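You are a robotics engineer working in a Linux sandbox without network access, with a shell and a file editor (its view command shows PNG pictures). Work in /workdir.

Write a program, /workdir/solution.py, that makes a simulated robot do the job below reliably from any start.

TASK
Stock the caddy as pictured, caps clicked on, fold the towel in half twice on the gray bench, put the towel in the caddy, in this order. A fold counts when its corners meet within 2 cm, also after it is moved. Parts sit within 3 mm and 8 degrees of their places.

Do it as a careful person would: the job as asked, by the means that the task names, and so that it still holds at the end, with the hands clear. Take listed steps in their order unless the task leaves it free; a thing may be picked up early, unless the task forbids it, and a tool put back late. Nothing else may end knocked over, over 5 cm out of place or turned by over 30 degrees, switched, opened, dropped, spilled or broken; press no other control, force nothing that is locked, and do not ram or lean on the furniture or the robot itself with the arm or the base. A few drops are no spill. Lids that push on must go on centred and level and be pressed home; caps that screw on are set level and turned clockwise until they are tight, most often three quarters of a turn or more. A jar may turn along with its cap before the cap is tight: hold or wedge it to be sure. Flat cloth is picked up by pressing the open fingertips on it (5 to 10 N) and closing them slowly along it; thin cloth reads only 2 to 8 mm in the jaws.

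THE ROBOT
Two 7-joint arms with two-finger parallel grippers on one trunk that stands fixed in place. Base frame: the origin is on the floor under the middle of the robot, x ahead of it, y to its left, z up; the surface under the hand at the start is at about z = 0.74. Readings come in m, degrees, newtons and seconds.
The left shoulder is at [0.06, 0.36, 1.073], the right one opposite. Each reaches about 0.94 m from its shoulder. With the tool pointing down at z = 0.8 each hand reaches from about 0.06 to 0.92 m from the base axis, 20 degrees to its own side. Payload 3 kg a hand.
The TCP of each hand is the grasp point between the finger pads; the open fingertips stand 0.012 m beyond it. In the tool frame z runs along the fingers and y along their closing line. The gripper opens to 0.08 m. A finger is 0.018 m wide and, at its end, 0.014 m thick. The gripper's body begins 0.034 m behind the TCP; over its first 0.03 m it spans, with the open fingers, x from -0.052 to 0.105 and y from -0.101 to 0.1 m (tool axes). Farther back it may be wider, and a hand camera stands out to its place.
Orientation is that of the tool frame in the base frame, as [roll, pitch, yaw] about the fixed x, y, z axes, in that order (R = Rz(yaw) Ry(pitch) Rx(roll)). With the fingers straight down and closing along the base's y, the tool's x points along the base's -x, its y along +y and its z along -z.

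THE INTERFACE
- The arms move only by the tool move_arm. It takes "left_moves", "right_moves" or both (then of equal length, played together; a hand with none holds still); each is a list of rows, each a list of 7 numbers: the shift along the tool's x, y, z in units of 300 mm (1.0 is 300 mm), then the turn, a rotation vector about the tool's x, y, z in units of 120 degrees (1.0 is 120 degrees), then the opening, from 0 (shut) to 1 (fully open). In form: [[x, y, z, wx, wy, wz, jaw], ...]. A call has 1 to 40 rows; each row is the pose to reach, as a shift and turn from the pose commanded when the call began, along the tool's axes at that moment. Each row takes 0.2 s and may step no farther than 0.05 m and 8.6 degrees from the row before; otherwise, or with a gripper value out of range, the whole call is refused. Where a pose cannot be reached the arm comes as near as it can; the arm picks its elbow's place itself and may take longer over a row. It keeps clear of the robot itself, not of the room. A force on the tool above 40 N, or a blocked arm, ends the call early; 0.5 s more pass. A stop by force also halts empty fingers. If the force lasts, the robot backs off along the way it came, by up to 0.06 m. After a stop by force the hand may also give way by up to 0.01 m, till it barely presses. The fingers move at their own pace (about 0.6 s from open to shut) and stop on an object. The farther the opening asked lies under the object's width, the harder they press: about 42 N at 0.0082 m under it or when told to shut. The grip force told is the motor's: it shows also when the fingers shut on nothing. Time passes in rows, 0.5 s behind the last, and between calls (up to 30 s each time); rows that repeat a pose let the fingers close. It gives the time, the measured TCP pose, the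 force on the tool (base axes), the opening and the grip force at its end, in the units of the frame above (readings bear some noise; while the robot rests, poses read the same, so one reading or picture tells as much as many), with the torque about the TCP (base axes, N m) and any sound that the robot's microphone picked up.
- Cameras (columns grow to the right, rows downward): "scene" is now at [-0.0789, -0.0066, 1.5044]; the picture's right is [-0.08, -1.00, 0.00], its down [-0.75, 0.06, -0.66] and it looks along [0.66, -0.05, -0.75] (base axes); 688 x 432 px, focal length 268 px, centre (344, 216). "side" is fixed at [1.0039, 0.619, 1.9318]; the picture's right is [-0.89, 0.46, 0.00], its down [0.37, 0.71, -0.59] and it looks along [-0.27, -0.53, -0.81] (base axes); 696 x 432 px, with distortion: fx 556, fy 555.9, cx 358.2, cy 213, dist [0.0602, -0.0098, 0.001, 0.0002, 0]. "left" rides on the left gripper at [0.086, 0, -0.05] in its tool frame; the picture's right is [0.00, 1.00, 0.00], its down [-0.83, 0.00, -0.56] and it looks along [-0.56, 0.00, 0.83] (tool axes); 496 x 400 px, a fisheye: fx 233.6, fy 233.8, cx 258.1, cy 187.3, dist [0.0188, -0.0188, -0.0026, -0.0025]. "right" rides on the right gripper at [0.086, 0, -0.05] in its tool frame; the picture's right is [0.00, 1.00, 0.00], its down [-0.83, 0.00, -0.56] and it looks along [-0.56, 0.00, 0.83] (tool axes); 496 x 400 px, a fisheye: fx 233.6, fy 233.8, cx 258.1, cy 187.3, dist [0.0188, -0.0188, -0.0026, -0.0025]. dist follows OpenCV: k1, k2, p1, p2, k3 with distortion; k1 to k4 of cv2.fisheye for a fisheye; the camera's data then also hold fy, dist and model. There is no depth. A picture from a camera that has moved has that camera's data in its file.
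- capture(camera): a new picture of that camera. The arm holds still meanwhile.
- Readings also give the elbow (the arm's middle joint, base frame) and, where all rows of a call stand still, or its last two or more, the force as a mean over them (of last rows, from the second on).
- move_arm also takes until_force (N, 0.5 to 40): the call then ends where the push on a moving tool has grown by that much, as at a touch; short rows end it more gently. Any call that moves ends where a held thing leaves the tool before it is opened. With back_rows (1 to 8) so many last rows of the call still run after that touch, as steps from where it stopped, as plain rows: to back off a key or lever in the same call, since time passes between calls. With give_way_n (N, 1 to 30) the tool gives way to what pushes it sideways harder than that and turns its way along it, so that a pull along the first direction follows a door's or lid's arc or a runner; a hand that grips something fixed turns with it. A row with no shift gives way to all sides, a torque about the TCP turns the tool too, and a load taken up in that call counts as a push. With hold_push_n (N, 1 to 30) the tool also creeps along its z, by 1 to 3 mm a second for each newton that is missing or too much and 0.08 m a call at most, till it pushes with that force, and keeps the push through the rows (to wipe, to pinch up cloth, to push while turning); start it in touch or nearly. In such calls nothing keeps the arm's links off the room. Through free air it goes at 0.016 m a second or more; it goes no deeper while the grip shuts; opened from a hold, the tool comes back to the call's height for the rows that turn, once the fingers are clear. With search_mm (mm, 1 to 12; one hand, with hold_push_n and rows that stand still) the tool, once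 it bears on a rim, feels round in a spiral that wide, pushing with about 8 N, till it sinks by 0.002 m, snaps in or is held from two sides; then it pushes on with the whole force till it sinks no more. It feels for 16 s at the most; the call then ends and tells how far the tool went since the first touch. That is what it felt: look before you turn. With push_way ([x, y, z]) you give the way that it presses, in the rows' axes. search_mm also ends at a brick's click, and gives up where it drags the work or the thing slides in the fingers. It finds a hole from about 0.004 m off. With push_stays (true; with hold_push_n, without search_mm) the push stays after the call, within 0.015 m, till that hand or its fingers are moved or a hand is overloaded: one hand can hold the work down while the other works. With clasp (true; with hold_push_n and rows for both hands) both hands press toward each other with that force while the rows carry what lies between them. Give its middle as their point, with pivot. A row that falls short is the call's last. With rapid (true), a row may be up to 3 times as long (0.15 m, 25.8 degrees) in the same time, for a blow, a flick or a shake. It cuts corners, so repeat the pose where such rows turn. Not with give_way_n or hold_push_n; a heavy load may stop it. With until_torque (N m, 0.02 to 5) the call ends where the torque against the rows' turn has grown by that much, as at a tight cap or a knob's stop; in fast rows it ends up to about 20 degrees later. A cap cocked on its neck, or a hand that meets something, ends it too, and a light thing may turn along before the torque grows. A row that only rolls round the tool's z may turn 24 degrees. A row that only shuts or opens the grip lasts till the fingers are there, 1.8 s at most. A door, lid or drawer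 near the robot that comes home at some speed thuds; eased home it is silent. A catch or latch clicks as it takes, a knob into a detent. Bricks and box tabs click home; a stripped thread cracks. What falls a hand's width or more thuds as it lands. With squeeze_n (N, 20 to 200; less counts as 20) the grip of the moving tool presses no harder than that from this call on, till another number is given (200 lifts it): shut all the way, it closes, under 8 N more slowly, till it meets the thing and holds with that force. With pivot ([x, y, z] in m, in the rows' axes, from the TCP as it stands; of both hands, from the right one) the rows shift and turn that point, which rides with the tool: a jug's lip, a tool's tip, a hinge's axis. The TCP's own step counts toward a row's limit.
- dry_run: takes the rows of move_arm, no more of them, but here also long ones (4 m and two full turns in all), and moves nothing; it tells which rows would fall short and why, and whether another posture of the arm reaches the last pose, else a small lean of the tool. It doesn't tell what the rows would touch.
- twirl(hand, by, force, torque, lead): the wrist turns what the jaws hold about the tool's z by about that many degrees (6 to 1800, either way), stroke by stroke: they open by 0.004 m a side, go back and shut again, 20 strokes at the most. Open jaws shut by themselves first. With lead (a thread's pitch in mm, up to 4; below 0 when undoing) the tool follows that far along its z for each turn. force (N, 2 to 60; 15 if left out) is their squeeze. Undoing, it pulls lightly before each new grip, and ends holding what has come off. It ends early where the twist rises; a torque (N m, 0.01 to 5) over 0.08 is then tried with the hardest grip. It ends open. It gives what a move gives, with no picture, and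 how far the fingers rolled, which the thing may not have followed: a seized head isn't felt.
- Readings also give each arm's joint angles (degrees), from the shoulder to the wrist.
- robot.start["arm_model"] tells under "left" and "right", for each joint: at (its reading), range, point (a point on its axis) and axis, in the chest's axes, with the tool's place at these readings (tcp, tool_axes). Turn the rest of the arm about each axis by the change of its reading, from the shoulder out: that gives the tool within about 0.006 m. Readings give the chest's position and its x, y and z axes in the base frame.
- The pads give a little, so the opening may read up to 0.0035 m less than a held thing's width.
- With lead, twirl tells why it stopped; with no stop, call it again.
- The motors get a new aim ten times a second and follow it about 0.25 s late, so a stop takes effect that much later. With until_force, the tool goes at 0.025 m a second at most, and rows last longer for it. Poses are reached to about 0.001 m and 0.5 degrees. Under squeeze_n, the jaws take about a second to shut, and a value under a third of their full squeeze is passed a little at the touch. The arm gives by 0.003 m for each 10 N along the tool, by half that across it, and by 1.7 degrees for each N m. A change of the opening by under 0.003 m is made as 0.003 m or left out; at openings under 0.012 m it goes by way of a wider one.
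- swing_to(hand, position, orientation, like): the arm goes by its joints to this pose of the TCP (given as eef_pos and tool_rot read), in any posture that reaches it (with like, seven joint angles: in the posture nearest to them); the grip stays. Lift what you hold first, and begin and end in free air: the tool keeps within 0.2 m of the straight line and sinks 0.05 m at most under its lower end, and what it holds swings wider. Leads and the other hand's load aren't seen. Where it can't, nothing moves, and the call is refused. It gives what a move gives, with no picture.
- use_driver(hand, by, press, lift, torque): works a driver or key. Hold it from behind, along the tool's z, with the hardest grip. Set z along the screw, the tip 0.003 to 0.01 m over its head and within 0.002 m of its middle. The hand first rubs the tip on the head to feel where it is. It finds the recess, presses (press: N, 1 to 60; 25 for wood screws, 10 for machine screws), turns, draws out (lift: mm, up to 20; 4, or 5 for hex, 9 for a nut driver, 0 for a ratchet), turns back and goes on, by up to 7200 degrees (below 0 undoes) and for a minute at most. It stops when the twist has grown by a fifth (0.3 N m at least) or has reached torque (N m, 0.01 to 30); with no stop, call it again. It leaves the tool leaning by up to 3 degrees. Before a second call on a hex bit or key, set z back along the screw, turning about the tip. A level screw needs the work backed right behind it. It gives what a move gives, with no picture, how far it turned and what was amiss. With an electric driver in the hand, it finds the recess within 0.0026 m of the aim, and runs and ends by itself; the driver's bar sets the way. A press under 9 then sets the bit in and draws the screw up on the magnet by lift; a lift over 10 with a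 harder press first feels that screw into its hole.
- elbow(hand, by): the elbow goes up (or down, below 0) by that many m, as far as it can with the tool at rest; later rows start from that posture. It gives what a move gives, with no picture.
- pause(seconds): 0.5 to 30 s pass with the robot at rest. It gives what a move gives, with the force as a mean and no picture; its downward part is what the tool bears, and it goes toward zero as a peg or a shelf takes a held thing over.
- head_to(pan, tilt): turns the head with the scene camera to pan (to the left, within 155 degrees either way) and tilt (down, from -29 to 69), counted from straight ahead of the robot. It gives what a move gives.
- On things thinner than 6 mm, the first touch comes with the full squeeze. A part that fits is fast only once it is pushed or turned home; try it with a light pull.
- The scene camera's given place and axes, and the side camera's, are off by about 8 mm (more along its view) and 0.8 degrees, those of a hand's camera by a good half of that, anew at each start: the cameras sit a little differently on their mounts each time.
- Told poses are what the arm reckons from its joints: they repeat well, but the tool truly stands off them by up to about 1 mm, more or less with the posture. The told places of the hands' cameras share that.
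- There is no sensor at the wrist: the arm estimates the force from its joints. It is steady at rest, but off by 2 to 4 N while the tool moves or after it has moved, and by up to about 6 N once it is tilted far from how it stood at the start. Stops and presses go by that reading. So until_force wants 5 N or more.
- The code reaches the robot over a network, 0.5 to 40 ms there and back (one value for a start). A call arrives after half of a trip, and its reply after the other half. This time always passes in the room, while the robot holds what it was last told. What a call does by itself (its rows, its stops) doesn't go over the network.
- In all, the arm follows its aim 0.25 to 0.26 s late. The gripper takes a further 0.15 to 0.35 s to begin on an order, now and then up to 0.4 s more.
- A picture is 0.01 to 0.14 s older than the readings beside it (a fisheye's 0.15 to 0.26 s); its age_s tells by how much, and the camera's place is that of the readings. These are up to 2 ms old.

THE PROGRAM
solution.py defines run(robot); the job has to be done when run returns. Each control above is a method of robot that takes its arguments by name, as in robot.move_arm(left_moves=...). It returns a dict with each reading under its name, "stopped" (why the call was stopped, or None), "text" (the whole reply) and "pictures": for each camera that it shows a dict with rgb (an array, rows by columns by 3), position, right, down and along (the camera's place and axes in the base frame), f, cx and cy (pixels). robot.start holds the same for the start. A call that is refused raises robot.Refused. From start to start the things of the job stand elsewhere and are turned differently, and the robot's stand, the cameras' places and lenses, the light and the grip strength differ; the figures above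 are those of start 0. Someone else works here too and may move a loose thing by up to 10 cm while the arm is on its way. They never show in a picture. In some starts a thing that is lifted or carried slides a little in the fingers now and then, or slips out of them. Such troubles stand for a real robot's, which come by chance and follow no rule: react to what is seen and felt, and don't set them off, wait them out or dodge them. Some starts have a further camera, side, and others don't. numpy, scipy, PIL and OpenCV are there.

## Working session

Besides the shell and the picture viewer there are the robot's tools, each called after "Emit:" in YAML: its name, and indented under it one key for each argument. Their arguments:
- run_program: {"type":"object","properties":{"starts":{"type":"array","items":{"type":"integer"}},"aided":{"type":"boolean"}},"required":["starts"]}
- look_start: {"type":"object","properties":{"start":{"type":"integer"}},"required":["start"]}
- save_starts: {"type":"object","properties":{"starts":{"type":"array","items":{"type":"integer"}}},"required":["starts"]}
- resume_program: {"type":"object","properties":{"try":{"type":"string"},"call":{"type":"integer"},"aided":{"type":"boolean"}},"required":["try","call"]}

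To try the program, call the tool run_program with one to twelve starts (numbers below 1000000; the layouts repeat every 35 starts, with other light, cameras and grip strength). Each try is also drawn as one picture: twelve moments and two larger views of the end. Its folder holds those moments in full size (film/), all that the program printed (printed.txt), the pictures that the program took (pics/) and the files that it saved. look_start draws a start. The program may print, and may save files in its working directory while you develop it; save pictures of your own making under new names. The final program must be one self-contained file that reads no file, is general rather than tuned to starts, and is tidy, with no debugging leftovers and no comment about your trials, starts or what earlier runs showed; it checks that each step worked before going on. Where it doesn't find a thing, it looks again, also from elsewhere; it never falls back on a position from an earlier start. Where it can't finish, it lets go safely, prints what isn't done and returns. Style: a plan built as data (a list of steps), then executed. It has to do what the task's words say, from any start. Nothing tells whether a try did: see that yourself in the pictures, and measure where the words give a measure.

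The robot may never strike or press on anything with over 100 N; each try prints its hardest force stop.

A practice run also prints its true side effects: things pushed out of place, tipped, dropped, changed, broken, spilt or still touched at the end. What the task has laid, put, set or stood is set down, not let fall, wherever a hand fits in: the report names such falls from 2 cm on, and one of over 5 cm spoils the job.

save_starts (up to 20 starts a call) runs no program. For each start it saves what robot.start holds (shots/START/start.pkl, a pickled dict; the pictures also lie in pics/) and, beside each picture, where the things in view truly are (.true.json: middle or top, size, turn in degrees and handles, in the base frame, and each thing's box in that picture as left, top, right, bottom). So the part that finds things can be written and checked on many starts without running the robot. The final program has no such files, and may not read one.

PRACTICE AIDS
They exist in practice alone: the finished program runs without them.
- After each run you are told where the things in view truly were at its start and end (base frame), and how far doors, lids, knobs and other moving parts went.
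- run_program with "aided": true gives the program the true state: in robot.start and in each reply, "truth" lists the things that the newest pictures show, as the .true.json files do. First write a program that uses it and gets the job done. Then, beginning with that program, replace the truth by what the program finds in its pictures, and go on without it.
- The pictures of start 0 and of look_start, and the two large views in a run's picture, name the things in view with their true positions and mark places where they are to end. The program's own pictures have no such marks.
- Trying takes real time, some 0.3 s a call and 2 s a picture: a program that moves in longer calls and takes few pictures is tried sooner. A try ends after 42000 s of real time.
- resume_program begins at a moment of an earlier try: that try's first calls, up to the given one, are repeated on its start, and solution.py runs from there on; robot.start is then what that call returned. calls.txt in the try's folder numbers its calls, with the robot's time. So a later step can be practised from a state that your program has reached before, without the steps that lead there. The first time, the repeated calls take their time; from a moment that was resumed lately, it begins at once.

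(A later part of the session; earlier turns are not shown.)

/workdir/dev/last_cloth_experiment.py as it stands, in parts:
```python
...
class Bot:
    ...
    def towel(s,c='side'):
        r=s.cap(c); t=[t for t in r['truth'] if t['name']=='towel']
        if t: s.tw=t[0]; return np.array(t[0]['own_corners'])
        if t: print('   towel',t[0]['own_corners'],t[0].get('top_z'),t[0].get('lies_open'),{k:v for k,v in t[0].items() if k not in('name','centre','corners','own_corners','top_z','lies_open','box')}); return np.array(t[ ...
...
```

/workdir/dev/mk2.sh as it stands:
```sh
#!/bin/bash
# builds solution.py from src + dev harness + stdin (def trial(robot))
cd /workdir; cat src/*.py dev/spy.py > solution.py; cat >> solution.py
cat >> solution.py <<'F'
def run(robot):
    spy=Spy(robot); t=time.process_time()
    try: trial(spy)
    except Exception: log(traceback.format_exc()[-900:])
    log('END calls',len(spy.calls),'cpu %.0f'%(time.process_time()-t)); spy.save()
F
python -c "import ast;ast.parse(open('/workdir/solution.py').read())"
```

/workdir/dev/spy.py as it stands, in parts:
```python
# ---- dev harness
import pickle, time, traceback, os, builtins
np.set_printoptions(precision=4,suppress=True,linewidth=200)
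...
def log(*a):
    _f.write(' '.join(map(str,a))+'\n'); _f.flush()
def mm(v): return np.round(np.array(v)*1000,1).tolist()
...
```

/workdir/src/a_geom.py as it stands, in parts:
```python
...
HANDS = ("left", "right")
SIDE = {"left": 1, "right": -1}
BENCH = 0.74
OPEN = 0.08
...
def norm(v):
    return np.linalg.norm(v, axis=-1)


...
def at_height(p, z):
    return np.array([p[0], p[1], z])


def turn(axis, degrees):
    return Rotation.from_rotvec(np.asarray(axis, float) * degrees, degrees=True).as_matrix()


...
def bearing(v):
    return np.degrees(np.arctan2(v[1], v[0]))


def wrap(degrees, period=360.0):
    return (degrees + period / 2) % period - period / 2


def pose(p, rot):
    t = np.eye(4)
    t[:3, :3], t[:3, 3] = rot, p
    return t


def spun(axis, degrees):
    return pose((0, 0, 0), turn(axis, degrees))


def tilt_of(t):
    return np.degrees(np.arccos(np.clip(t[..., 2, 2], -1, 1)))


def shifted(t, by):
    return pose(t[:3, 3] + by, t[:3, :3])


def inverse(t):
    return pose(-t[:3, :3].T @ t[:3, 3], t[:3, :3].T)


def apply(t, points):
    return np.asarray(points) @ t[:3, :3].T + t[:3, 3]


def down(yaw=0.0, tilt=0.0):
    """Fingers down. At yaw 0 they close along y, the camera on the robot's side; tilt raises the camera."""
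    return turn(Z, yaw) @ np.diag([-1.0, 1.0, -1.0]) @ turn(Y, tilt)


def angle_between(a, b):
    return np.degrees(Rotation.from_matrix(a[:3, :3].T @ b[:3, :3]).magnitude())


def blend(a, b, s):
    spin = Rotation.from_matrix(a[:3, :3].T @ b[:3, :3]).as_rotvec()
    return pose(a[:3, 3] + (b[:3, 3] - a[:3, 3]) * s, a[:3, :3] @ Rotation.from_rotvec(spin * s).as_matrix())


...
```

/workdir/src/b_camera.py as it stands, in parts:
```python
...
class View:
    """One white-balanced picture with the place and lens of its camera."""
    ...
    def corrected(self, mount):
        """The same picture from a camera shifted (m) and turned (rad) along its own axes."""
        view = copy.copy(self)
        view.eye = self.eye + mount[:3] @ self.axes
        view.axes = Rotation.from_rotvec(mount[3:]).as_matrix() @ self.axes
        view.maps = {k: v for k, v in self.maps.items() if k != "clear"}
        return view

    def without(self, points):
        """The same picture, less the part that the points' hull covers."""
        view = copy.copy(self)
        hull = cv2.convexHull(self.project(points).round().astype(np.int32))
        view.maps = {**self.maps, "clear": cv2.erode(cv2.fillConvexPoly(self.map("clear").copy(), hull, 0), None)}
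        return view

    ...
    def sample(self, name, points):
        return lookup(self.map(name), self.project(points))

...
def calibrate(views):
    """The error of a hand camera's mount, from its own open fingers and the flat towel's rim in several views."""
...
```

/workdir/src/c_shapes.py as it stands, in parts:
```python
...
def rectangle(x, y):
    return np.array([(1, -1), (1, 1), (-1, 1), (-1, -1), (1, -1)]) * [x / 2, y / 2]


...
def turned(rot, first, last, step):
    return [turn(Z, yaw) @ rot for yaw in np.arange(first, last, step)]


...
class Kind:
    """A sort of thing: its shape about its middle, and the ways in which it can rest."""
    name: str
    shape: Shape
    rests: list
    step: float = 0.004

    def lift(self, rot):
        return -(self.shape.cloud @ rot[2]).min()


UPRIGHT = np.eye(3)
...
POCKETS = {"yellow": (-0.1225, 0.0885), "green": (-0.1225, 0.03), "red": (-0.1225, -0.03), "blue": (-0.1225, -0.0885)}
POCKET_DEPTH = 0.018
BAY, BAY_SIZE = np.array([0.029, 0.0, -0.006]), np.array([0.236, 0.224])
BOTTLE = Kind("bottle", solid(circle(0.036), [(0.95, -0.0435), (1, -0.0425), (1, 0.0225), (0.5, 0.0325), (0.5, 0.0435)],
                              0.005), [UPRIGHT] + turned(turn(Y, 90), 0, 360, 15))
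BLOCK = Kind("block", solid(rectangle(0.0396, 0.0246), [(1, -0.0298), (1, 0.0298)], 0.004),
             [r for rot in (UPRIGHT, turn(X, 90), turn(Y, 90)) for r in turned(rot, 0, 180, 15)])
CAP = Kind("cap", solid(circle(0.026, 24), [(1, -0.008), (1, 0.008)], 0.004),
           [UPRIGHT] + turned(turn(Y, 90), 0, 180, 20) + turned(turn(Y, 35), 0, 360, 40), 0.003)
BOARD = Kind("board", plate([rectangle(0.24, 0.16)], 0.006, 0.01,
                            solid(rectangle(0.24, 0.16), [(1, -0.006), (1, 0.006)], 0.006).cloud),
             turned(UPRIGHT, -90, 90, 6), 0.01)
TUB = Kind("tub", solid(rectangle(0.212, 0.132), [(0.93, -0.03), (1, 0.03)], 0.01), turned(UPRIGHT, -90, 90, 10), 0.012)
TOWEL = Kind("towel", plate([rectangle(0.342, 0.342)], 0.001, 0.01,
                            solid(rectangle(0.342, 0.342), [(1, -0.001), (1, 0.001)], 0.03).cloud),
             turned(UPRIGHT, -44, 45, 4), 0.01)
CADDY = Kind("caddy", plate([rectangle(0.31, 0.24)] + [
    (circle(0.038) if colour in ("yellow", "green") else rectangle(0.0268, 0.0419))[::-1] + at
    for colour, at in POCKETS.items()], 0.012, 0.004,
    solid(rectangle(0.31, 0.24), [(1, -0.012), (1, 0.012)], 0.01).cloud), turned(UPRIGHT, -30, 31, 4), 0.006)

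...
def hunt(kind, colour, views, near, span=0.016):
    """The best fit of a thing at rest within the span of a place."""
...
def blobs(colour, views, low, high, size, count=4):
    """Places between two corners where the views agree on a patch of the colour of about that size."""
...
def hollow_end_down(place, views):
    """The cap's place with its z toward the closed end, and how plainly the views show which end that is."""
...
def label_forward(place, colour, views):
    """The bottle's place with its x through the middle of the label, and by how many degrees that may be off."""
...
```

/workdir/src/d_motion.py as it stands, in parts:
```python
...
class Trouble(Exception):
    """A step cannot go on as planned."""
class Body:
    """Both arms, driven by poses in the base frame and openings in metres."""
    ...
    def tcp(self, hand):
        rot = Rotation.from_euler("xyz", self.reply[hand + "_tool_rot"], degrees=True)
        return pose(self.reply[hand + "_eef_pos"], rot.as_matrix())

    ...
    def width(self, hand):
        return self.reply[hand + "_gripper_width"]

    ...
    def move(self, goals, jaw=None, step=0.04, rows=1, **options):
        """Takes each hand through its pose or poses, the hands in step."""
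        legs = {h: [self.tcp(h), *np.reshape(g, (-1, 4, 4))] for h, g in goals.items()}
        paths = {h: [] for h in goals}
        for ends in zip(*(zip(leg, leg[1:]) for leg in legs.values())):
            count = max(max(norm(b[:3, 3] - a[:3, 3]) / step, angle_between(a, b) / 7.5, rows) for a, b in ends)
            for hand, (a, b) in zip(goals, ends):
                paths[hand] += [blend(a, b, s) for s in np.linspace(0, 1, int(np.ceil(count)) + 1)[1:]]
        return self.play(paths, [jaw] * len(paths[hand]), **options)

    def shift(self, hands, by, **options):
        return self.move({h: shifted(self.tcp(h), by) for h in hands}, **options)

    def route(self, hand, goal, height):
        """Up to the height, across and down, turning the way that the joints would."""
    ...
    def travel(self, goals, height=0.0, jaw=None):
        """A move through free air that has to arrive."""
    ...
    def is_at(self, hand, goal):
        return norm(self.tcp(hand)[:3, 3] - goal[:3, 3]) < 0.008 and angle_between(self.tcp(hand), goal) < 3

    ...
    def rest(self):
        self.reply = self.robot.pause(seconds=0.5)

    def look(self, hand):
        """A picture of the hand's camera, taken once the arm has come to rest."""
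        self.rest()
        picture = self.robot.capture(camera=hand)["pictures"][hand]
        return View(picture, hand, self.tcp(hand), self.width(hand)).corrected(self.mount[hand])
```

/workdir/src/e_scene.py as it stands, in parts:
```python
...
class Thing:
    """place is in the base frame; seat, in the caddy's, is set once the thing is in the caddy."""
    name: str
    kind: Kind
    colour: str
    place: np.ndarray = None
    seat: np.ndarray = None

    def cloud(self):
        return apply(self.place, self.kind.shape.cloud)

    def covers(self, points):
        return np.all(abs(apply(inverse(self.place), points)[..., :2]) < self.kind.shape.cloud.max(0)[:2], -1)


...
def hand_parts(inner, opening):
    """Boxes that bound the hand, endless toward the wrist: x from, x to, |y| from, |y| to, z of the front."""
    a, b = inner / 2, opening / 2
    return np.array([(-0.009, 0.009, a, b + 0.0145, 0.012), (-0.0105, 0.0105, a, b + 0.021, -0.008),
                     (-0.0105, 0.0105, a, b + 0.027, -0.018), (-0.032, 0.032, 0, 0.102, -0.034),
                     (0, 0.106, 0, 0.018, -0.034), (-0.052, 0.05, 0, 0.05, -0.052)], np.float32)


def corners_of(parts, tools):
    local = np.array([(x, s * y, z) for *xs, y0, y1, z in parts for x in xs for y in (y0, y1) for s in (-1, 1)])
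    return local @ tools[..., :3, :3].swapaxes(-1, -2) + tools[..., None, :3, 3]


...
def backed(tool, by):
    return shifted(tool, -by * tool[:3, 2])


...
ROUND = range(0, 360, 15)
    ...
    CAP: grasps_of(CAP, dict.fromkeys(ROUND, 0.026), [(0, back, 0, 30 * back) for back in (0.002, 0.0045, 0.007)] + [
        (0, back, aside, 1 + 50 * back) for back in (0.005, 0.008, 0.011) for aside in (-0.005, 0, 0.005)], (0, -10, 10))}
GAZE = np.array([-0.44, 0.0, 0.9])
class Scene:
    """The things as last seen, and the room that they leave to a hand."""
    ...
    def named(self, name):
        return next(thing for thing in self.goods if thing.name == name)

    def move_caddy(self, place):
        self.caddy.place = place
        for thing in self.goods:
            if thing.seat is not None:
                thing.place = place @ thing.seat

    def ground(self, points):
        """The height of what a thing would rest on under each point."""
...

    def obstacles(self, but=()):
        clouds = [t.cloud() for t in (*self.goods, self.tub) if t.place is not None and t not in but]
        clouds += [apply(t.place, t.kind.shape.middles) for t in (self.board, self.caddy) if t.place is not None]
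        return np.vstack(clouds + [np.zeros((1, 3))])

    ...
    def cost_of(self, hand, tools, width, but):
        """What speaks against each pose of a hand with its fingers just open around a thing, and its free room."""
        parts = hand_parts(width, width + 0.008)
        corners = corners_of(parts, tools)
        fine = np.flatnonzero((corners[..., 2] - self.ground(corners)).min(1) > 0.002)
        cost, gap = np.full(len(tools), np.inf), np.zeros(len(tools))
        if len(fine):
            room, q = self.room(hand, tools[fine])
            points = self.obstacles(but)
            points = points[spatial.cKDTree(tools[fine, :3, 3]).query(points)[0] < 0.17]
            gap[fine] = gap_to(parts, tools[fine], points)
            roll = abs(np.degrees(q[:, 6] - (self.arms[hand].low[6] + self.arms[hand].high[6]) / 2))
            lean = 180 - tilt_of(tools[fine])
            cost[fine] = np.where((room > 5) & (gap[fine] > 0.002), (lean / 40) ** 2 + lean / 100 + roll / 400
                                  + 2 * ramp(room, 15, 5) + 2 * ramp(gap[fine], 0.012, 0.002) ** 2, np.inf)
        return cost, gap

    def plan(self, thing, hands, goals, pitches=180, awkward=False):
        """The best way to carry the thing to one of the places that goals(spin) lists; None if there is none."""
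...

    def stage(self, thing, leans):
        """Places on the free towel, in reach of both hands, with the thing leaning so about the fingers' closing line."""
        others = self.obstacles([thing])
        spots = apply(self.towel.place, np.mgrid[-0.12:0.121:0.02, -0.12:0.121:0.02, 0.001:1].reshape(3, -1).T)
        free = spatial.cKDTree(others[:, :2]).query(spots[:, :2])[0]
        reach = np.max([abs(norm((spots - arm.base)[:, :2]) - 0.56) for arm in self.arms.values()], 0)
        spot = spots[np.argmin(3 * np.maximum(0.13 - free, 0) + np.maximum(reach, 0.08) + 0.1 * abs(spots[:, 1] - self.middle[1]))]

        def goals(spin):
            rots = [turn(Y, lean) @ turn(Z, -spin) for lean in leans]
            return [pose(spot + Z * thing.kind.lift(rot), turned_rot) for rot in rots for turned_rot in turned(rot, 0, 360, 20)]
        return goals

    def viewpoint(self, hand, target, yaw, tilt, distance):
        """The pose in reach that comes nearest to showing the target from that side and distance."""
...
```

```bash
cd /workdir && python - <<'E'
s=open('src/e_scene.py').read()
s=s.replace("for back in (0.005, 0.008, 0.011) for aside","for back in (0.005, 0.009, 0.0125) for aside")
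s=s.replace("(room > 5) & (gap[fine] > 0.002),","(room > 5) & (gap[fine] > 0.002) & (lean < 76),")
s=s.replace('''    seat: np.ndarray = None

''','''    seat: np.ndarray = None
    doubt: float = 0.0

''').replace('''"""place is in the base frame; seat, in the caddy's, is set once the thing is in the caddy."""''','''"""place is in the base frame; seat, in the caddy's, is set once it is stocked; doubt is that of its label's turn."""''')
s=s.replace('''    def obstacles(self''','''    def settled(self, kind, place):
        """The place, set flat on its ground where it nearly is so; a round thing that does not stand gets a level y."""
        rot, tilt = place[:3, :3], tilt_of(place)
        if kind is not BLOCK and 12 < tilt < 168:
            rot = turn(Z, bearing(rot[:, 2])) @ turn(Y, tilt)
        axis = np.argmax(abs(rot[2]))
        up = rot[:, axis] * np.sign(rot[2, axis])
        if up[2] > np.cos(np.radians(12 if kind is CAP else 5)):
            rot = Rotation.from_rotvec(np.cross(up, Z) / np.sinc(np.arccos(min(up[2], 1)) / np.pi)).as_matrix() @ rot
            height = self.ground(place[:3, 3]) + kind.lift(rot)
            if abs(height - place[2, 3]) < 0.004:
                return pose(at_height(place[:3, 3], height), rot)
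        return pose(place[:3, 3], rot)

    def obstacles(self''')
s=s.replace('''    def stage(self''','''    def headroom(self, path, held=None):
        """The height at which a hand, with what it holds, clears everything along the path."""
        path = np.array([blend(a, b, s) for a, b in zip(path, path[1:]) for s in np.linspace(0, 1, 5)])
        points = self.obstacles([held.thing] if held else [])
        lean = np.sin(np.radians(tilt_of(path))).max()
        near = spatial.cKDTree(path[:, :2, 3]).query(points[:, :2])[0] < 0.14 + 0.15 * lean
        lowest = corners_of(hand_parts(0, OPEN), path)[..., 2].min(1)
        if held:
            lowest = np.minimum(lowest, [apply(t, held.thing.kind.shape.cloud)[:, 2].min() for t in path @ inverse(held.grasp)])
        return points[near, 2].max(initial=BENCH + 0.02) + 0.02 + (path[:, 2, 3] - lowest).max()

    def stage(self''')
open('src/e_scene.py','w').write(s)
s=open('src/d_motion.py').read()
s=s.replace('''            count = max(max(norm(b[:3, 3] - a[:3, 3]) / step, angle_between(a, b) / 7.5, rows) for a, b in ends)''','''            count = max(max(norm(b[:3, 3] - a[:3, 3]) / step, (a[2, 3] - b[2, 3]) / 0.022, angle_between(a, b) / 7.5, rows)
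                        for a, b in ends)''')
open('src/d_motion.py','w').write(s)
s=open('src/c_shapes.py').read()
s=s.replace('''    step: float = 0.004
''','''    step: float
    sure: float
''').replace('''"""A sort of thing: its shape about its middle, and the ways in which it can rest."""''','''"""A sort of thing: its shape about its middle, how it can rest, the search's step and the fit that counts."""''')
s=s.replace("turned(turn(Y, 90), 0, 360, 15))","turned(turn(Y, 90), 0, 360, 15), 0.004, 0.33)").replace("turned(rot, 0, 180, 15)])","turned(rot, 0, 180, 15)], 0.004, 0.55)")
s=s.replace("0, 360, 40), 0.003)","0, 360, 40), 0.003, 0.55)").replace("turned(UPRIGHT, -90, 90, 6), 0.01)","turned(UPRIGHT, -90, 90, 6), 0.01, 0.45)").replace("10), 0.012)","10), 0.012, 0.35)").replace("4), 0.01)","4), 0.01, 0.5)").replace("4), 0.006)","4), 0.006, 0.6)")
s=s.replace("rectangle(0.212, 0.132), [(0.93","rectangle(0.218, 0.138), [(0.93")
open('src/c_shapes.py','w').write(s)
E
cat > src/f_stock.py <<'E'


# ---------------------------------------------------------------- looking around

# Where each hand looks, from the towel's middle: (ahead, to the left), yaw, tilt, distance.
GOODS_TOUR = [((-0.04, 0.31), 0, 10, 0.29), ((-0.04, 0.31), -90, 10, 0.29), ((-0.04, 0.29), -175, 15, 0.29),
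              ((-0.06, 0.12), -170, 0, 0.23), ((0.0, 0.1), -85, 20, 0.24), ((-0.08, 0.14), 0, 0, 0.23)]
CADDY_TOUR = [((-0.04, -0.03), 0, 10, 0.29), ((-0.02, -0.03), 90, 10, 0.29), ((0.0, -0.05), 175, 15, 0.29),
              ((-0.08, -0.25), 170, 0, 0.23), ((0.0, -0.25), 85, 20, 0.24), ((-0.08, -0.25), 0, 0, 0.23)]
FLAT = (0.006, 0.006, 0.0002, 0.2, 0.2, 6)


class Lookout:
    """Finds things with the cameras and takes the hands about above them."""

    def __init__(self, robot):
        self.body = Body(robot)
        self.scene = Scene(self.body.arms)
        self.held = None

    def go(self, goals, jaw=None):
        paths = [[self.body.tcp(hand), *self.body.route(hand, goal, 0)] for hand, goal in goals.items()]
        self.body.travel(goals, max(self.scene.headroom(path, self.held) for path in paths), jaw)

    def parking(self, hand):
        return pose((0.38, 0.5 * SIDE[hand], 1.05), down(-60 * SIDE[hand]))

    def make_way(self, hand):
        """Parks the other hand."""
        other = HANDS[hand == "left"]
        if not self.body.is_at(other, self.parking(other)):
            self.go({other: self.parking(other)}, OPEN)

    def tour(self, tours):
        """The hands' views from each of their stations."""
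        views = {hand: [] for hand in tours}
        for stations in zip(*tours.values()):
            self.go({hand: self.scene.viewpoint(hand, self.scene.middle + (*offset, 0), *how)
                     for hand, (offset, *how) in zip(tours, stations)}, OPEN)
            for hand in tours:
                views[hand].append(self.body.look(hand))
        return views

    def look_at(self, hand, target, yaw, tilt=0, distance=0.2):
        self.make_way(hand)
        self.go({hand: self.scene.viewpoint(hand, target, yaw, tilt, distance)}, None if self.held else OPEN)
        return self.body.look(hand)

    def find_towel(self):
        """Finds the towel, about which the work lies, with the head's camera."""
        robot = self.body.robot
        for pan, tilt in (None, None), (0, 45), (-25, 45), (25, 45), (0, 60):
            if pan is not None:
                self.body.travel({hand: self.parking(hand) for hand in HANDS}, 1.0)
                robot.head_to(pan=pan, tilt=tilt)
            view = View(robot.capture(camera="scene")["pictures"]["scene"])
            grid = np.mgrid[0.1:1.1:0.01, -0.8:0.8:0.01, BENCH:1].transpose(1, 2, 3, 0)[:, :, 0]
            orange = view.sample("orange", grid)
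            votes = 2 * ndimage.uniform_filter(orange, 32) - ndimage.uniform_filter(orange, 42)
            if votes.max() > 0.9:
                self.scene.middle = grid.reshape(-1, 3)[votes.argmax()]
                self.scene.towel.place = pose(self.scene.middle + 0.001 * Z, UPRIGHT)
                return
        raise Trouble("the towel is not in sight")

    def survey(self):
        """Sights the hand cameras in and finds everything."""
        views = self.tour({"left": GOODS_TOUR, "right": CADDY_TOUR})
        for hand in HANDS:
            if not self.body.mount[hand].any():
                self.body.mount[hand] = calibrate(views[hand])
                views[hand] = [view.corrected(self.body.mount[hand]) for view in views[hand]]
        scene = self.scene
        self.find_flat(scene.towel, views["left"][3:] + views["right"][:3], scene.middle, 0.12)
        self.find_flat(scene.board, views["left"][:3], scene.middle + 0.32 * Y, 0.14)
        self.find_flat(scene.tub, views["left"][:3], scene.middle + (0.15, 0.48, 0), 0.18)
        if not self.find_flat(scene.caddy, views["right"][3:], scene.middle - 0.33 * Y, 0.12):
            self.find_caddy()
        scene.move_caddy(scene.caddy.place)
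        loose = [thing for thing in scene.goods if thing.seat is None]
        for thing in loose:
            thing.place = None
        self.find_loose(loose, views["left"], (-0.23, 0.0), (0.27, 0.62))
        self.find_loose([thing for thing in loose if thing.place is None], views["right"], (-0.23, -0.55), (0.27, 0.1))

    def find_flat(self, thing, views, near, span):
        place, share = hunt(thing.kind, thing.colour, views, near, span)
        if share > thing.kind.sure:
            thing.place = place
        return share > thing.kind.sure

    def find_caddy(self):
        near = self.scene.middle - 0.33 * Y if self.scene.caddy.place is None else self.scene.caddy.place[:3, 3]
        views = []
        for yaw in 90, 0, 160:
            views.append(self.unhidden(self.look_at("right", near - 0.05 * X, yaw, 10, 0.28)))
            if self.find_flat(self.scene.caddy, views, near, 0.14):
                return self.scene.move_caddy(self.scene.caddy.place)
        raise Trouble("the caddy is not in sight")

    def unhidden(self, view, but=None):
        """The view without what is held and what stands in the caddy."""
        if self.held:
            view = view.without(apply(view.tool @ inverse(self.held.grasp), self.held.thing.kind.shape.cloud))
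        for thing in self.scene.goods:
            if thing.seat is not None and thing is not but:
                view = view.without(thing.cloud())
        return view

    def find_loose(self, things, views, low, high):
        """Looks for the things between two corners, counted from the towel's middle."""
        scene, fits = self.scene, {}
        for thing in things:
            kind, colour = thing.kind, thing.colour
            if colour not in fits:
                spots = blobs(colour, views, scene.middle[:2] + low, scene.middle[:2] + high, 0.03 if kind is CAP else 0.05)
                fits[colour] = [hunt(kind, colour, views, spot, 0.032 if kind is BOTTLE else 0.016) for spot in spots]
            taken = [t.place[:3, 3] for t in scene.goods if t.place is not None and t is not thing]
            free = [(place, share) for place, share in fits[colour]
                    if share > kind.sure and all(norm((place[:3, 3] - p)[:2]) > 0.015 for p in taken)]
            if free:
                self.note(thing, max(free, key=lambda fit: fit[1])[0], views)

    def note(self, thing, place, views):
        """Takes down a loose thing's place, with the way that a cap opens or a label faces."""
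        if thing.kind is CAP:
            place = hollow_end_down(place, views)[0]
        place = refine(thing.kind.shape, thing.colour, views, self.scene.settled(thing.kind, place), FLAT, reaches=(3, 2))[0]
        thing.place, thing.doubt = self.scene.settled(thing.kind, place), 0
        if thing.kind is BOTTLE and tilt_of(place) < 5:
            thing.place, thing.doubt = label_forward(thing.place, thing.colour, views)

    def look_around(self, thing, hand):
        """Finds a thing anew where it is thought to be, from more sides where its label is not yet seen."""
        near, views = thing.place[:3, 3], []
        facing = bearing(-self.body.tcp(hand)[:3, 0])
        yaws = sorted(-SIDE[hand] * np.array([-60, 50, 160]), key=lambda yaw: abs(wrap(yaw - facing)))
        thing.place, known = None, thing.place
        for yaw in yaws:
            views.append(self.look_at(hand, near, yaw, 5, 0.19))
            place, share = hunt(thing.kind, thing.colour, views, near)
            if share > thing.kind.sure:
                self.note(thing, place, views)
                if thing.doubt < 20 and (thing.kind is not CAP or hollow_end_down(place, views)[1] > 0.6):
                    return
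        if thing.place is None:
            raise Trouble(f"the {thing.name} is not where it was")


# ---------------------------------------------------------------- stocking the caddy

IN_HAND = (0.004, 0.0003, 0.004, 0.5, 5, 0.5)
CAP_ON_NECK = 0.0375


class Stocker(Lookout):
    """Brings the goods to their seats, by way of the flat towel where one grip will not do."""

    def seat_of(self, thing, bottle):
        """Where the thing belongs, in the base frame."""
        if bottle:
            return pose(bottle.place[:3, 3] + CAP_ON_NECK * Z, UPRIGHT)
        spot = (*POCKETS[thing.colour], BAY[2] + thing.kind.lift(UPRIGHT))
        return self.scene.caddy.place @ pose(spot, turn(Z, 180 if thing.kind is BOTTLE else 90))

    def stock(self, name, on=None):
        thing, bottle = self.scene.named(name), on and self.scene.named(on)
        for _ in range(7):
            if thing.seat is not None:
                return
            if thing.place is None:
                raise Trouble(f"the {name} is not in sight")
            carry, last = self.next_carry(thing, self.seat_of(thing, bottle))
            if not self.pick(carry):
                continue
            if last:
                self.insert(carry, bottle)
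            else:
                self.set_down(carry)
        raise Trouble(f"the {name} cannot be brought to its seat")

    def next_carry(self, thing, seat):
        """The next move toward the seat, and whether it ends there."""
        scene = self.scene
        turns = {BOTTLE: [0], BLOCK: [0, 180], CAP: ROUND}[thing.kind]
        others = [t for t in scene.goods if t is not thing and t.seat is None and t.place is not None]
        others = [t for t in others if norm(t.place[:3, 3] - thing.place[:3, 3]) < 0.13]
        others.sort(key=lambda t: norm(t.place[:3, 3] - thing.place[:3, 3]))
        for mover, awkward in [(thing, False), (thing, True)] + [(t, a) for a in (False, True) for t in others]:
            if mover is thing and thing.doubt < 20 and not awkward:
                carry = scene.plan(thing, ["right"], lambda spin: [seat @ spun(Z, a - spin * (len(turns) > 2)) for a in turns], 15)
                if carry:
                    return carry, True
            slack = (0, -7, 7, -14, 14) if mover.kind is CAP else (0,)
            for leans in (0,), (90, -90), (180,):
                goals = scene.stage(mover, [lean + off for lean in leans for off in slack])
                carry = scene.plan(mover, HANDS, goals, awkward=awkward)
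                if carry:
                    return carry, False
        raise Trouble(f"no grip is free on the {thing.name}")

    def pick(self, carry):
        """Takes the thing, unless a last look shows it elsewhere than planned."""
        body, thing, hand = self.body, carry.thing, carry.hand
        self.make_way(hand)
        self.go({hand: backed(thing.place @ carry.reach, 0.1)}, carry.opening)
        place, share = refine(thing.kind.shape, thing.colour, [body.look(hand)], thing.place, FLAT)
        if share < 0.8 * thing.kind.sure or norm(place[:3, 3] - thing.place[:3, 3]) > 0.005:
            self.look_around(thing, hand)
            return False
        tool = place @ carry.reach
        body.move({hand: backed(tool, 0.065)})
        if body.move({hand: tool}, until_force=9) or norm(body.tcp(hand)[:3, 3] - tool[:3, 3]) > 0.003:
            body.move({hand: backed(tool, 0.1)})
            raise Trouble(f"something is in the way to the {thing.name}")
        body.move({hand: tool}, jaw=0)
        self.held = carry
        self.check_grip()
        body.shift([hand], 0.02 * Z, step=0.01)
        return True

    def check_grip(self):
        if abs(self.body.width(self.held.hand) + 0.001 - self.held.width) > 0.004:
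            raise Trouble(f"the {self.held.thing.name} is not in the grip")

    def look_at_grip(self):
        """A view in which the held thing's place in the fingers is measured anew."""
        carry = self.held
        self.check_grip()
        view, thing = self.body.look(carry.hand), carry.thing
        place, share = refine(thing.kind.shape, thing.colour, [view], view.tool @ inverse(carry.grasp), IN_HAND,
                              view.tool[:3, :3], (16, 8, 4, 3))
        if share > 0.3:
            if thing.kind is BOTTLE and tilt_of(place) < 20:
                turned_place, doubt = label_forward(place, thing.colour, [view])
                if doubt < 6 and angle_between(place, turned_place) < 30:
                    place = turned_place
            carry.grasp = inverse(place) @ view.tool
        return view

    def let_go(self):
        carry, hand = self.held, self.held.hand
        carry.thing.place = self.body.tcp(hand) @ inverse(carry.grasp)
        self.body.move({hand: self.body.tcp(hand)}, jaw=carry.width + 0.01)
        self.held = None
        self.body.shift([hand], 0.07 * Z, step=0.015)

    def set_down(self, carry):
        body, hand = self.body, carry.hand
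        tool = carry.goal @ carry.grasp
        self.go({hand: shifted(tool, 0.025 * Z)})
        self.look_at_grip()
        if carry.thing.kind is not CAP and tilt_of(carry.goal) < 1:
            place = tool @ inverse(carry.grasp)
            tool = pose(tool[:3, 3], turn(tool[:3, 1], np.degrees(np.cross(place[:3, 2], Z) @ tool[:3, 1])) @ tool[:3, :3])
        lowest = min(apply(tool @ inverse(carry.grasp), carry.thing.kind.shape.cloud)[:, 2].min(),
                     corners_of(hand_parts(0, carry.opening), tool)[:, 2].min() - 0.002)
        tool = shifted(tool, (BENCH + 0.002 - lowest) * Z)
        body.move({hand: shifted(tool, 0.005 * Z)}, step=0.01)
        body.move({hand: shifted(tool, -0.0015 * Z)}, step=0.0015, until_force=5)
        self.check_grip()
        self.let_go()
        self.look_around(carry.thing, hand)

    def insert(self, carry, bottle):
        body, scene, thing, hand = self.body, self.scene, carry.thing, carry.hand
        depth = 0.012 if bottle else POCKET_DEPTH
        turn_in_seat = inverse(self.seat_of(thing, bottle)) @ carry.goal

        def aim(above):
            return shifted(self.seat_of(thing, bottle) @ turn_in_seat @ carry.grasp, above * Z)

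        self.go({hand: at_least(aim(depth + 0.02), 0.855 + thing.kind.lift(UPRIGHT) + carry.grasp[2, 3])})
        view = self.unhidden(self.look_at_grip())
        place, share = refine(CADDY.shape, "white", [view], scene.caddy.place, FLAT)
        if share > CADDY.sure:
            scene.move_caddy(place)
        else:
            self.find_caddy()
        self.go({hand: aim(depth + 0.015)}) if share <= CADDY.sure else body.move({hand: aim(depth + 0.015)})
        view = self.look_at_grip()
        target = bottle or scene.caddy
        place, share = refine(target.kind.shape, target.colour, [self.unhidden(view, bottle)], target.place,
                              (0.001, 0.001, 0.0002, 0.2, 0.2, 0.5), reaches=(4, 3, 2))
        if bottle:
            bottle.place = place
        else:
            scene.move_caddy(place)
        body.move({hand: aim(depth + 0.003)}, step=0.01)
        body.move({hand: aim(-0.003)}, step=0.002, until_force=6)
        short = body.tcp(hand)[2, 3] - aim(0)[2, 3]
        if short > 0.004:
            body.move({hand: body.tcp(hand)}, hold_push_n=25 if bottle else 8, search_mm=4,
                      push_way=(-body.tcp(hand)[2, :3]).tolist())
            short = body.tcp(hand)[2, 3] - aim(0)[2, 3]
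        if short > 0.004:
            raise Trouble(f"the {thing.name} does not go in")
        self.check_grip()
        self.let_go()
        thing.seat = inverse(scene.caddy.place) @ self.seat_of(thing, bottle)
        scene.move_caddy(scene.caddy.place)


def at_least(tool, height):
    return shifted(tool, max(height - tool[2, 3], 0) * Z)
E
cat >> dev/spy.py <<'E'
TRUE={'polish bottle':'polish bottle','cleaner bottle':'cleaner bottle','red block':'red buffing block','blue block':'blue buffing block','first cap':'black bottle cap','second cap':'black bottle cap','caddy':'caddy','board':'care goods board','tub':'towel tub','towel':'towel'}
SPY=[]
def truth_of(name,p):
    T=[t for t in (SPY[0].truth or []) if t['name']==TRUE[name] and 'centre' in t]
    return min(T,key=lambda t:norm(np.array(t['centre'])-p)) if T else None
def err(name,P):
    if P is None: return name+' None'
    t=truth_of(name,P[:3,3])
    if t is None: return name+' (no truth)'
    return '%s e%s t%.0f/%s'%(name,str(mm(P[:3,3]-t['centre'])).replace(' ',''),tilt_of(P),t.get('tilt'))+(' y%.0f'%wrap(bearing(P[:3,0])-t['yaw']+90) if 'bottle' in name and tilt_of(P)<20 else '')
_refine=refine; LAST=[]
def refine(shape,colour,views,guess,slack,*a,**k):
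    P,q=_refine(shape,colour,views,guess,slack,*a,**k); LAST[:]=[P,q,guess]
    caller=sys._getframe(1).f_code.co_name
    if caller in('pick','look_at_grip','insert','check_stock','press_cap'):
        name={'yellow':'polish bottle','green':'cleaner bottle','red':'red block','blue':'blue block','black':'first cap','white':'caddy'}[colour]
        log('    #%d'%(len(SPY[0].calls)-1),caller,'q%.2f'%q,'d'+str(mm(P[:3,3]-guess[:3,3])).replace(' ',''),'%.1f°'%angle_between(P,guess),err(name,P))
    return P,q
def after(cls,name,fn):
    f=getattr(cls,name)
    def g(self,*a,**k):
        r=f(self,*a,**k); fn(self,r,*a,**k); return r
    setattr(cls,name,g)
def now(j): return '#%d t%.0f'%(len(SPY[0].calls)-1,j.body.reply['time'])
after(Lookout,'survey',lambda j,r:log(now(j),'SURVEY',' | '.join(err(t.name,t.place)+('±%d'%t.doubt if t.kind is BOTTLE else '') for t in j.scene.goods+[j.scene.caddy,j.scene.tub])))
after(Lookout,'look_around',lambda j,r,t,h:log(now(j),'  around',err(t.name,t.place),'±%d'%t.doubt))
after(Stocker,'next_carry',lambda j,r,t,s:log(now(j),'PLAN',r[0].thing.name,r[0].hand,'LAST' if r[1] else 'stage','lean %.0f>%.0f'%(180-tilt_of(r[0].thing.place@r[0].reach),180-tilt_of(r[0].goal@r[0].grasp)),'goal tilt %.0f'%tilt_of(r[0].goal),'open %.0f'%((r[0].opening-r[0].width)*1000),'at',mm(r[0].grasp[:3,3])))
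after(Stocker,'let_go',lambda j,r:log(now(j),'  let go'))
E
sed -i 's/^import pickle, time, traceback, os, builtins/import pickle, time, traceback, os, builtins, sys/' dev/spy.py
sed -i 's/spy=Spy(robot); t=/spy=Spy(robot); SPY.append(spy); t=/' dev/mk2.sh
dev/mk2.sh <<'E'
def trial(r):
    j=Stocker(r); j.find_towel(); j.survey()
    for name,on in [('polish bottle',None),('cleaner bottle',None),('first cap','polish bottle'),('second cap','cleaner bottle'),('red block',None),('blue block',None)]:
        j.stock(name,on)
    j.look_at('right',j.scene.caddy.place[:3,3]-.12*X,0,10,.25)
E
```

```text
(no output)
```

Emit:
run_program:
  starts: [2,4,5]
  aided: true

```text
start 2: the program ran to its end; ended at 66 s after 40 calls; force stops 1, the hardest at 84 N; side effects: ck polish is still touched; picture: runs/042_start2/film.png
truly, at the start (base frame, m): polish bottle middle [0.542, 0.203, 0.795], turned 128.0 degrees; cleaner bottle middle [0.465, 0.093, 0.795], turned -19.0 degrees; red buffing block middle [0.437, 0.203, 0.782], turned 6.0 degrees; blue buffing block middle [0.639, 0.206, 0.782], turned -40.0 degrees; black bottle cap middle [0.411, 0.057, 0.748], turned -31.0 degrees; black bottle cap middle [0.638, 0.056, 0.748], turned -152.0 degrees; towel middle [0.567, -0.17, 0.741], its own corners [[0.393, 0.009, 0.741], [0.392, -0.333, 0.741], [0.733, -0.343, 0.741], [0.734, 0.001, 0.741]], 100% lying open; gray bench top [0.747, -0.17, 0.74], turned 90.0 degrees; caddy top [0.581, -0.5, 0.746], turned -90.0 degrees; care goods board middle [0.527, 0.15, 0.746], turned -90.0 degrees; towel tub middle [0.809, 0.333, 0.77], turned -80.0 degrees; caddy middle [0.552, -0.5, 0.752], turned -90.0 degrees
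truly, at the end (base frame, m): polish bottle middle [0.492, -0.111, 0.784], turned 107.0 degrees; cleaner bottle middle [0.465, 0.093, 0.795], turned -19.0 degrees; red buffing block middle [0.437, 0.203, 0.782], turned 6.0 degrees; blue buffing block middle [0.639, 0.206, 0.782], turned -40.0 degrees; black bottle cap middle [0.411, 0.057, 0.748], turned -31.0 degrees; black bottle cap middle [0.638, 0.056, 0.748], turned -152.0 degrees; towel middle [0.567, -0.17, 0.741], its own corners [[0.393, 0.009, 0.741], [0.392, -0.333, 0.741], [0.733, -0.343, 0.741], [0.734, 0.001, 0.741]], 100% lying open; gray bench top [0.747, -0.17, 0.74], turned 90.0 degrees; caddy top [0.581, -0.5, 0.746], turned -90.0 degrees; care goods board middle [0.527, 0.15, 0.746], turned -90.0 degrees; caddy middle [0.552, -0.5, 0.752], turned -90.0 degrees; care kit leaflet middle [0.895, -0.254, 0.873], turned -83.0 degrees

start 4: the program ran to its end; ended at 110 s after 72 calls; force stops 1, the hardest at 40 N; side effects: none; picture: runs/042_start4/film.png
truly, at the start (base frame, m): polish bottle middle [0.477, 0.108, 0.795], turned -7.0 degrees; cleaner bottle middle [0.641, 0.073, 0.795], turned -121.0 degrees; red buffing block middle [0.501, 0.03, 0.782], turned 31.0 degrees; blue buffing block middle [0.66, 0.195, 0.77], turned -91.0 degrees; black bottle cap middle [0.448, 0.194, 0.748], turned -67.0 degrees; black bottle cap middle [0.394, 0.192, 0.748], turned -125.0 degrees; towel middle [0.567, -0.22, 0.741], its own corners [[0.393, -0.041, 0.741], [0.392, -0.383, 0.741], [0.733, -0.393, 0.741], [0.734, -0.049, 0.741]], 100% lying open; gray bench top [0.747, -0.22, 0.74], turned 90.0 degrees; caddy top [0.581, -0.55, 0.746], turned -90.0 degrees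; caddy middle [0.552, -0.55, 0.752], turned -90.0 degrees; care goods board middle [0.527, 0.1, 0.746], turned -90.0 degrees
truly, at the end (base frame, m): polish bottle middle [0.429, -0.461, 0.79], turned -91.0 degrees; cleaner bottle middle [0.469, -0.144, 0.784], turned -138.0 degrees; red buffing block middle [0.501, 0.03, 0.782], turned 31.0 degrees; blue buffing block middle [0.66, 0.195, 0.77], turned -91.0 degrees; black bottle cap middle [0.448, 0.194, 0.748], turned -67.0 degrees; black bottle cap middle [0.394, 0.192, 0.748], turned -125.0 degrees; towel middle [0.567, -0.22, 0.741], its own corners [[0.393, -0.041, 0.741], [0.392, -0.383, 0.741], [0.733, -0.393, 0.741], [0.734, -0.049, 0.741]], 100% lying open; gray bench top [0.747, -0.22, 0.74], turned 90.0 degrees; caddy top [0.581, -0.55, 0.746], turned -90.0 degrees; care goods board middle [0.527, 0.1, 0.746], turned -90.0 degrees; caddy middle [0.552, -0.55, 0.752], turned -90.0 degrees

start 5: the program ran to its end; ended at 102 s after 61 calls; force stops 0; side effects: none; picture: runs/042_start5/film.png
truly, at the start (base frame, m): polish bottle middle [0.563, 0.303, 0.758], turned 2.0 degrees; cleaner bottle middle [0.701, 0.112, 0.758], turned -89.0 degrees; red buffing block middle [0.475, 0.017, 0.753], turned 2.0 degrees; blue buffing block middle [0.668, 0.22, 0.752], turned 91.0 degrees; black bottle cap middle [0.412, 0.159, 0.76], turned 133.0 degrees; black bottle cap middle [0.541, 0.106, 0.76], turned 161.0 degrees; towel middle [0.567, -0.17, 0.741], its own corners [[0.393, 0.009, 0.741], [0.392, -0.333, 0.741], [0.733, -0.343, 0.741], [0.734, 0.001, 0.741]], 100% lying open; gray bench top [0.747, -0.17, 0.74], turned 90.0 degrees; caddy top [0.581, -0.5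, 0.746], turned -90.0 degrees; care goods board middle [0.515, 0.148, 0.746], turned -88.0 degrees; caddy middle [0.552, -0.5, 0.752], turned -90.0 degrees; towel tub middle [0.839, 0.292, 0.77], turned -114.0 degrees
truly, at the end (base frame, m): polish bottle middle [0.514, -0.217, 0.759], turned -145.0 degrees; cleaner bottle middle [0.701, 0.112, 0.758], turned -89.0 degrees; red buffing block middle [0.475, 0.017, 0.753], turned 2.0 degrees; blue buffing block middle [0.668, 0.22, 0.752], turned 91.0 degrees; black bottle cap middle [0.412, 0.159, 0.76], turned 133.0 degrees; black bottle cap middle [0.541, 0.106, 0.76], turned 161.0 degrees; towel middle [0.567, -0.17, 0.741], its own corners [[0.393, 0.009, 0.741], [0.392, -0.333, 0.741], [0.733, -0.343, 0.741], [0.734, 0.001, 0.741]], 100% lying open; gray bench top [0.747, -0.17, 0.74], turned 90.0 degrees; caddy top [0.581, -0.5, 0.746], turned -90.0 degrees; caddy middle [0.552, -0.5, 0.752], turned -90.0 degrees; care goods board middle [0.515, 0.148, 0.746], turned -88.0 degrees
```

```bash
cd /workdir && cat > dev/logs.sh <<'E'
#!/bin/bash
for d in /workdir/runs/$1*; do echo "== $(basename $d)"; grep -v '^  File\|^    \^\|^Traceback' $d/log.txt | cut -c1-${2:-250}; done
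E
chmod +x dev/logs.sh; dev/logs.sh 042 330
```

```text
== 042_start2
#31 t34 SURVEY polish bottle e[-0.3,0.6,0.2] t0/0 y16±25 | cleaner bottle e[-0.6,0.5,0.2] t0/0 y-1±2 | first cap e[0.2,0.7,0.0] t0/0 | second cap e[-0.2,0.8,0.0] t0/0 | red block e[-0.6,0.7,-0.5] t0/0 | blue block e[0.1,0.7,-0.5] t0/0 | caddy e[-0.0,0.2,0.7] t0/0 | tub (no truth)
#31 t34 PLAN polish bottle right stage lean 0>0 goal tilt 0 open 22 at [0.0, 0.0, 16.5]
    #35 pick q0.68 d[0.6,-0.5,-0.0] 2.0° polish bottle e[0.2,0.1,0.2] t0/0 y18
  #40 t66 move_arm stops so far: 1, the hardest at 84 N | stopped in row 16 (right hand): the force on the tool passed its limit at 84 N (the readings are from after the stop); the commanded pose is now the measured one
back (most recent call last):
    try: trial(spy)
         ~~~~~^^^^^
    j.stock(name,on)
    ~~~~~~~^^^^^^^^^
    self.set_down(carry)
    ~~~~~~~~~~~~~^^^^^^^
    self.go({hand: shifted(tool, 0.025 * Z)})
    ~~~~~~~^^^^^^^^^^^^^^^^^^^^^^^^^^^^^^^^^^
    self.body.travel(goals, max(self.scene.headroom(path, self.held) for path in paths), jaw)
    ~~~~~~~~~~~~~~~~^^^^^^^^^^^^^^^^^^^^^^^^^^^^^^^^^^^^^^^^^^^^^^^^^^^^^^^^^^^^^^^^^^^^^^^^^
    raise Trouble(stopped)
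<run_path>.Trouble: stopped in row 16 (right hand): the force on the tool passed its limit at 84 N (the readings are from after the stop); the commanded pose is now the measured one

END calls 41 cpu 12
== 042_start4
#31 t33 SURVEY polish bottle e[-0.9,1.8,0.2] t0/0 y2±4 | cleaner bottle e[-1.1,2.1,0.2] t0/0 y10±30 | first cap e[-1.4,2.1,0.0] t0/0 | second cap e[-1.4,2.0,0.0] t0/0 | red block e[-0.9,1.7,-0.5] t0/0 | blue block e[-0.4,2.4,-0.2] t0/0 | caddy e[-1.2,0.3,0.6] t0/0 | tub (no truth)
#31 t33 PLAN polish bottle right LAST lean 0>0 goal tilt 0 open 22 at [0.0, 0.0, 16.5]
    #35 pick q0.51 d[1.2,-1.5,-0.0] 1.2° polish bottle e[0.3,0.2,0.2] t0/0 y1
    #42 look_at_grip q0.24 d[9.1,2.3,-1.8] 7.5° polish bottle e[9.0,2.0,-2.3] t8/2 y0
    #42 insert q0.92 d[-0.1,-0.7,-0.2] 0.2° caddy e[-1.3,-0.4,0.4] t0/0
    #45 look_at_grip q0.24 d[5.3,1.1,-3.4] 3.9° polish bottle e[4.8,1.1,-4.0] t4/1 y1
    #45 insert q0.87 d[0.7,-0.2,-0.0] 0.1° caddy e[-0.6,-0.5,0.4] t0/0
#49 t72   let go
#49 t72 PLAN cleaner bottle right stage lean 0>0 goal tilt 0 open 22 at [0.0, 0.0, 16.5]
    #52 pick q0.44 d[1.5,-1.7,-0.0] 2.0° cleaner bottle e[0.4,0.3,0.2] t0/0 y12
  #55 t83 move_arm stops so far: 1, the hardest at 40 N | stopped in row 1 (right hand): the force on the tool passed its limit at 40 N (the readings are from after the stop); the commanded pose is now the measured one
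  #56 t84 move_arm stops so far: 1, the hardest at 40 N | stopped in row 3 (right hand): the held thing left the tool; the commanded pose is now the measured one
  #57 t87 move_arm stops so far: 1, the hardest at 40 N
  #58 t88 pause stops so far: 1, the hardest at 40 N
    #59 look_at_grip q0.32 d[3.2,12.5,-9.5] 11.7° cleaner bottle e[3.1,12.4,-0.7] t12/1 y12
  #60 t89 move_arm stops so far: 1, the hardest at 40 N
  #61 t91 move_arm stops so far: 1, the hardest at 40 N
  #62 t92 move_arm stops so far: 1, the hardest at 40 N
  #63 t93 move_arm stops so far: 1, the hardest at 40 N
#63 t93   let go
  #64 t96 move_arm stops so far: 1, the hardest at 40 N
  #65 t97 pause stops so far: 1, the hardest at 40 N
  #67 t101 move_arm stops so far: 1, the hardest at 40 N
  #68 t102 pause stops so far: 1, the hardest at 40 N
  #70 t109 move_arm stops so far: 1, the hardest at 40 N
  #71 t110 pause stops so far: 1, the hardest at 40 N
    try: trial(spy)
         ~~~~~^^^^^
    j.stock(name,on)
    ~~~~~~~^^^^^^^^^
    self.set_down(carry)
    ~~~~~~~~~~~~~^^^^^^^
    self.look_around(carry.thing, hand)
    ~~~~~~~~~~~~~~~~^^^^^^^^^^^^^^^^^^^
    r=f(self,*a,**k); fn(self,r,*a,**k); return r
    raise Trouble(f"the {thing.name} is not where it was")
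<run_path>.Trouble: the cleaner bottle is not where it was

END calls 73 cpu 11
== 042_start5
#31 t33 SURVEY polish bottle e[1.1,1.5,0.0] t90/90±0 | cleaner bottle e[1.1,0.9,0.0] t90/90±0 | first cap e[-0.3,0.6,-0.3] t0/0 | second cap e[0.9,0.4,-0.3] t0/0 | red block e[0.6,0.2,-0.7] t90/88 | blue block e[1.6,0.6,0.3] t90/90 | caddy e[-0.1,0.0,0.6] t0/0 | tub (no truth)
#31 t33 PLAN polish bottle left stage lean 50>40 goal tilt 0 open 22 at [0.0, 0.0, 16.5]
    #35 pick q0.61 d[0.2,-2.4,-0.1] 0.5° polish bottle e[1.3,-0.9,-0.1] t90/90
    #42 look_at_grip q0.22 d[1.7,-9.5,4.6] 4.7° polish bottle e[1.6,-10.0,4.2] t4/1 y152
#46 t72   let go
#52 t81   around polish bottle e[-1.0,0.1,1.1] t5/0 y-110 ±0
#52 t81 PLAN polish bottle right LAST lean 5>0 goal tilt 0 open 22 at [0.0, 0.0, 16.5]
    #56 pick q0.48 d[0.6,-1.4,-0.0] 4.5° polish bottle e[-0.4,-1.3,1.0] t5/0 y-105
  #61 t102 move_arm stopped in row 5 (right hand): the held thing left the tool; the commanded pose is now the measured one
run
    try: trial(spy)
         ~~~~~^^^^^
    j.stock(name,on)
    ~~~~~~~^^^^^^^^^
    self.insert(carry, bottle)
    ~~~~~~~~~~~^^^^^^^^^^^^^^^
    self.go({hand: at_least(aim(depth + 0.02), 0.855 + thing.kind.lift(UPRIGHT) + carry.grasp[2, 3])})
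    ~~~~~~~^^^^^^^^^^^^^^^^^^^^^^^^^^^^^^^^^^^^^^^^^^^^^^^^^^^^^^^^^^^^^^^^^^^^^^^^^^^^^^^^^^^^^^^^^^^
    self.body.travel(goals, max(self.scene.headroom(path, self.held) for path in paths), jaw)
    ~~~~~~~~~~~~~~~~^^^^^^^^^^^^^^^^^^^^^^^^^^^^^^^^^^^^^^^^^^^^^^^^^^^^^^^^^^^^^^^^^^^^^^^^^
    raise Trouble(stopped)
<run_path>.Trouble: stopped in row 5 (right hand): the held thing left the tool; the commanded pose is now the measured one

END calls 62 cpu 13
```

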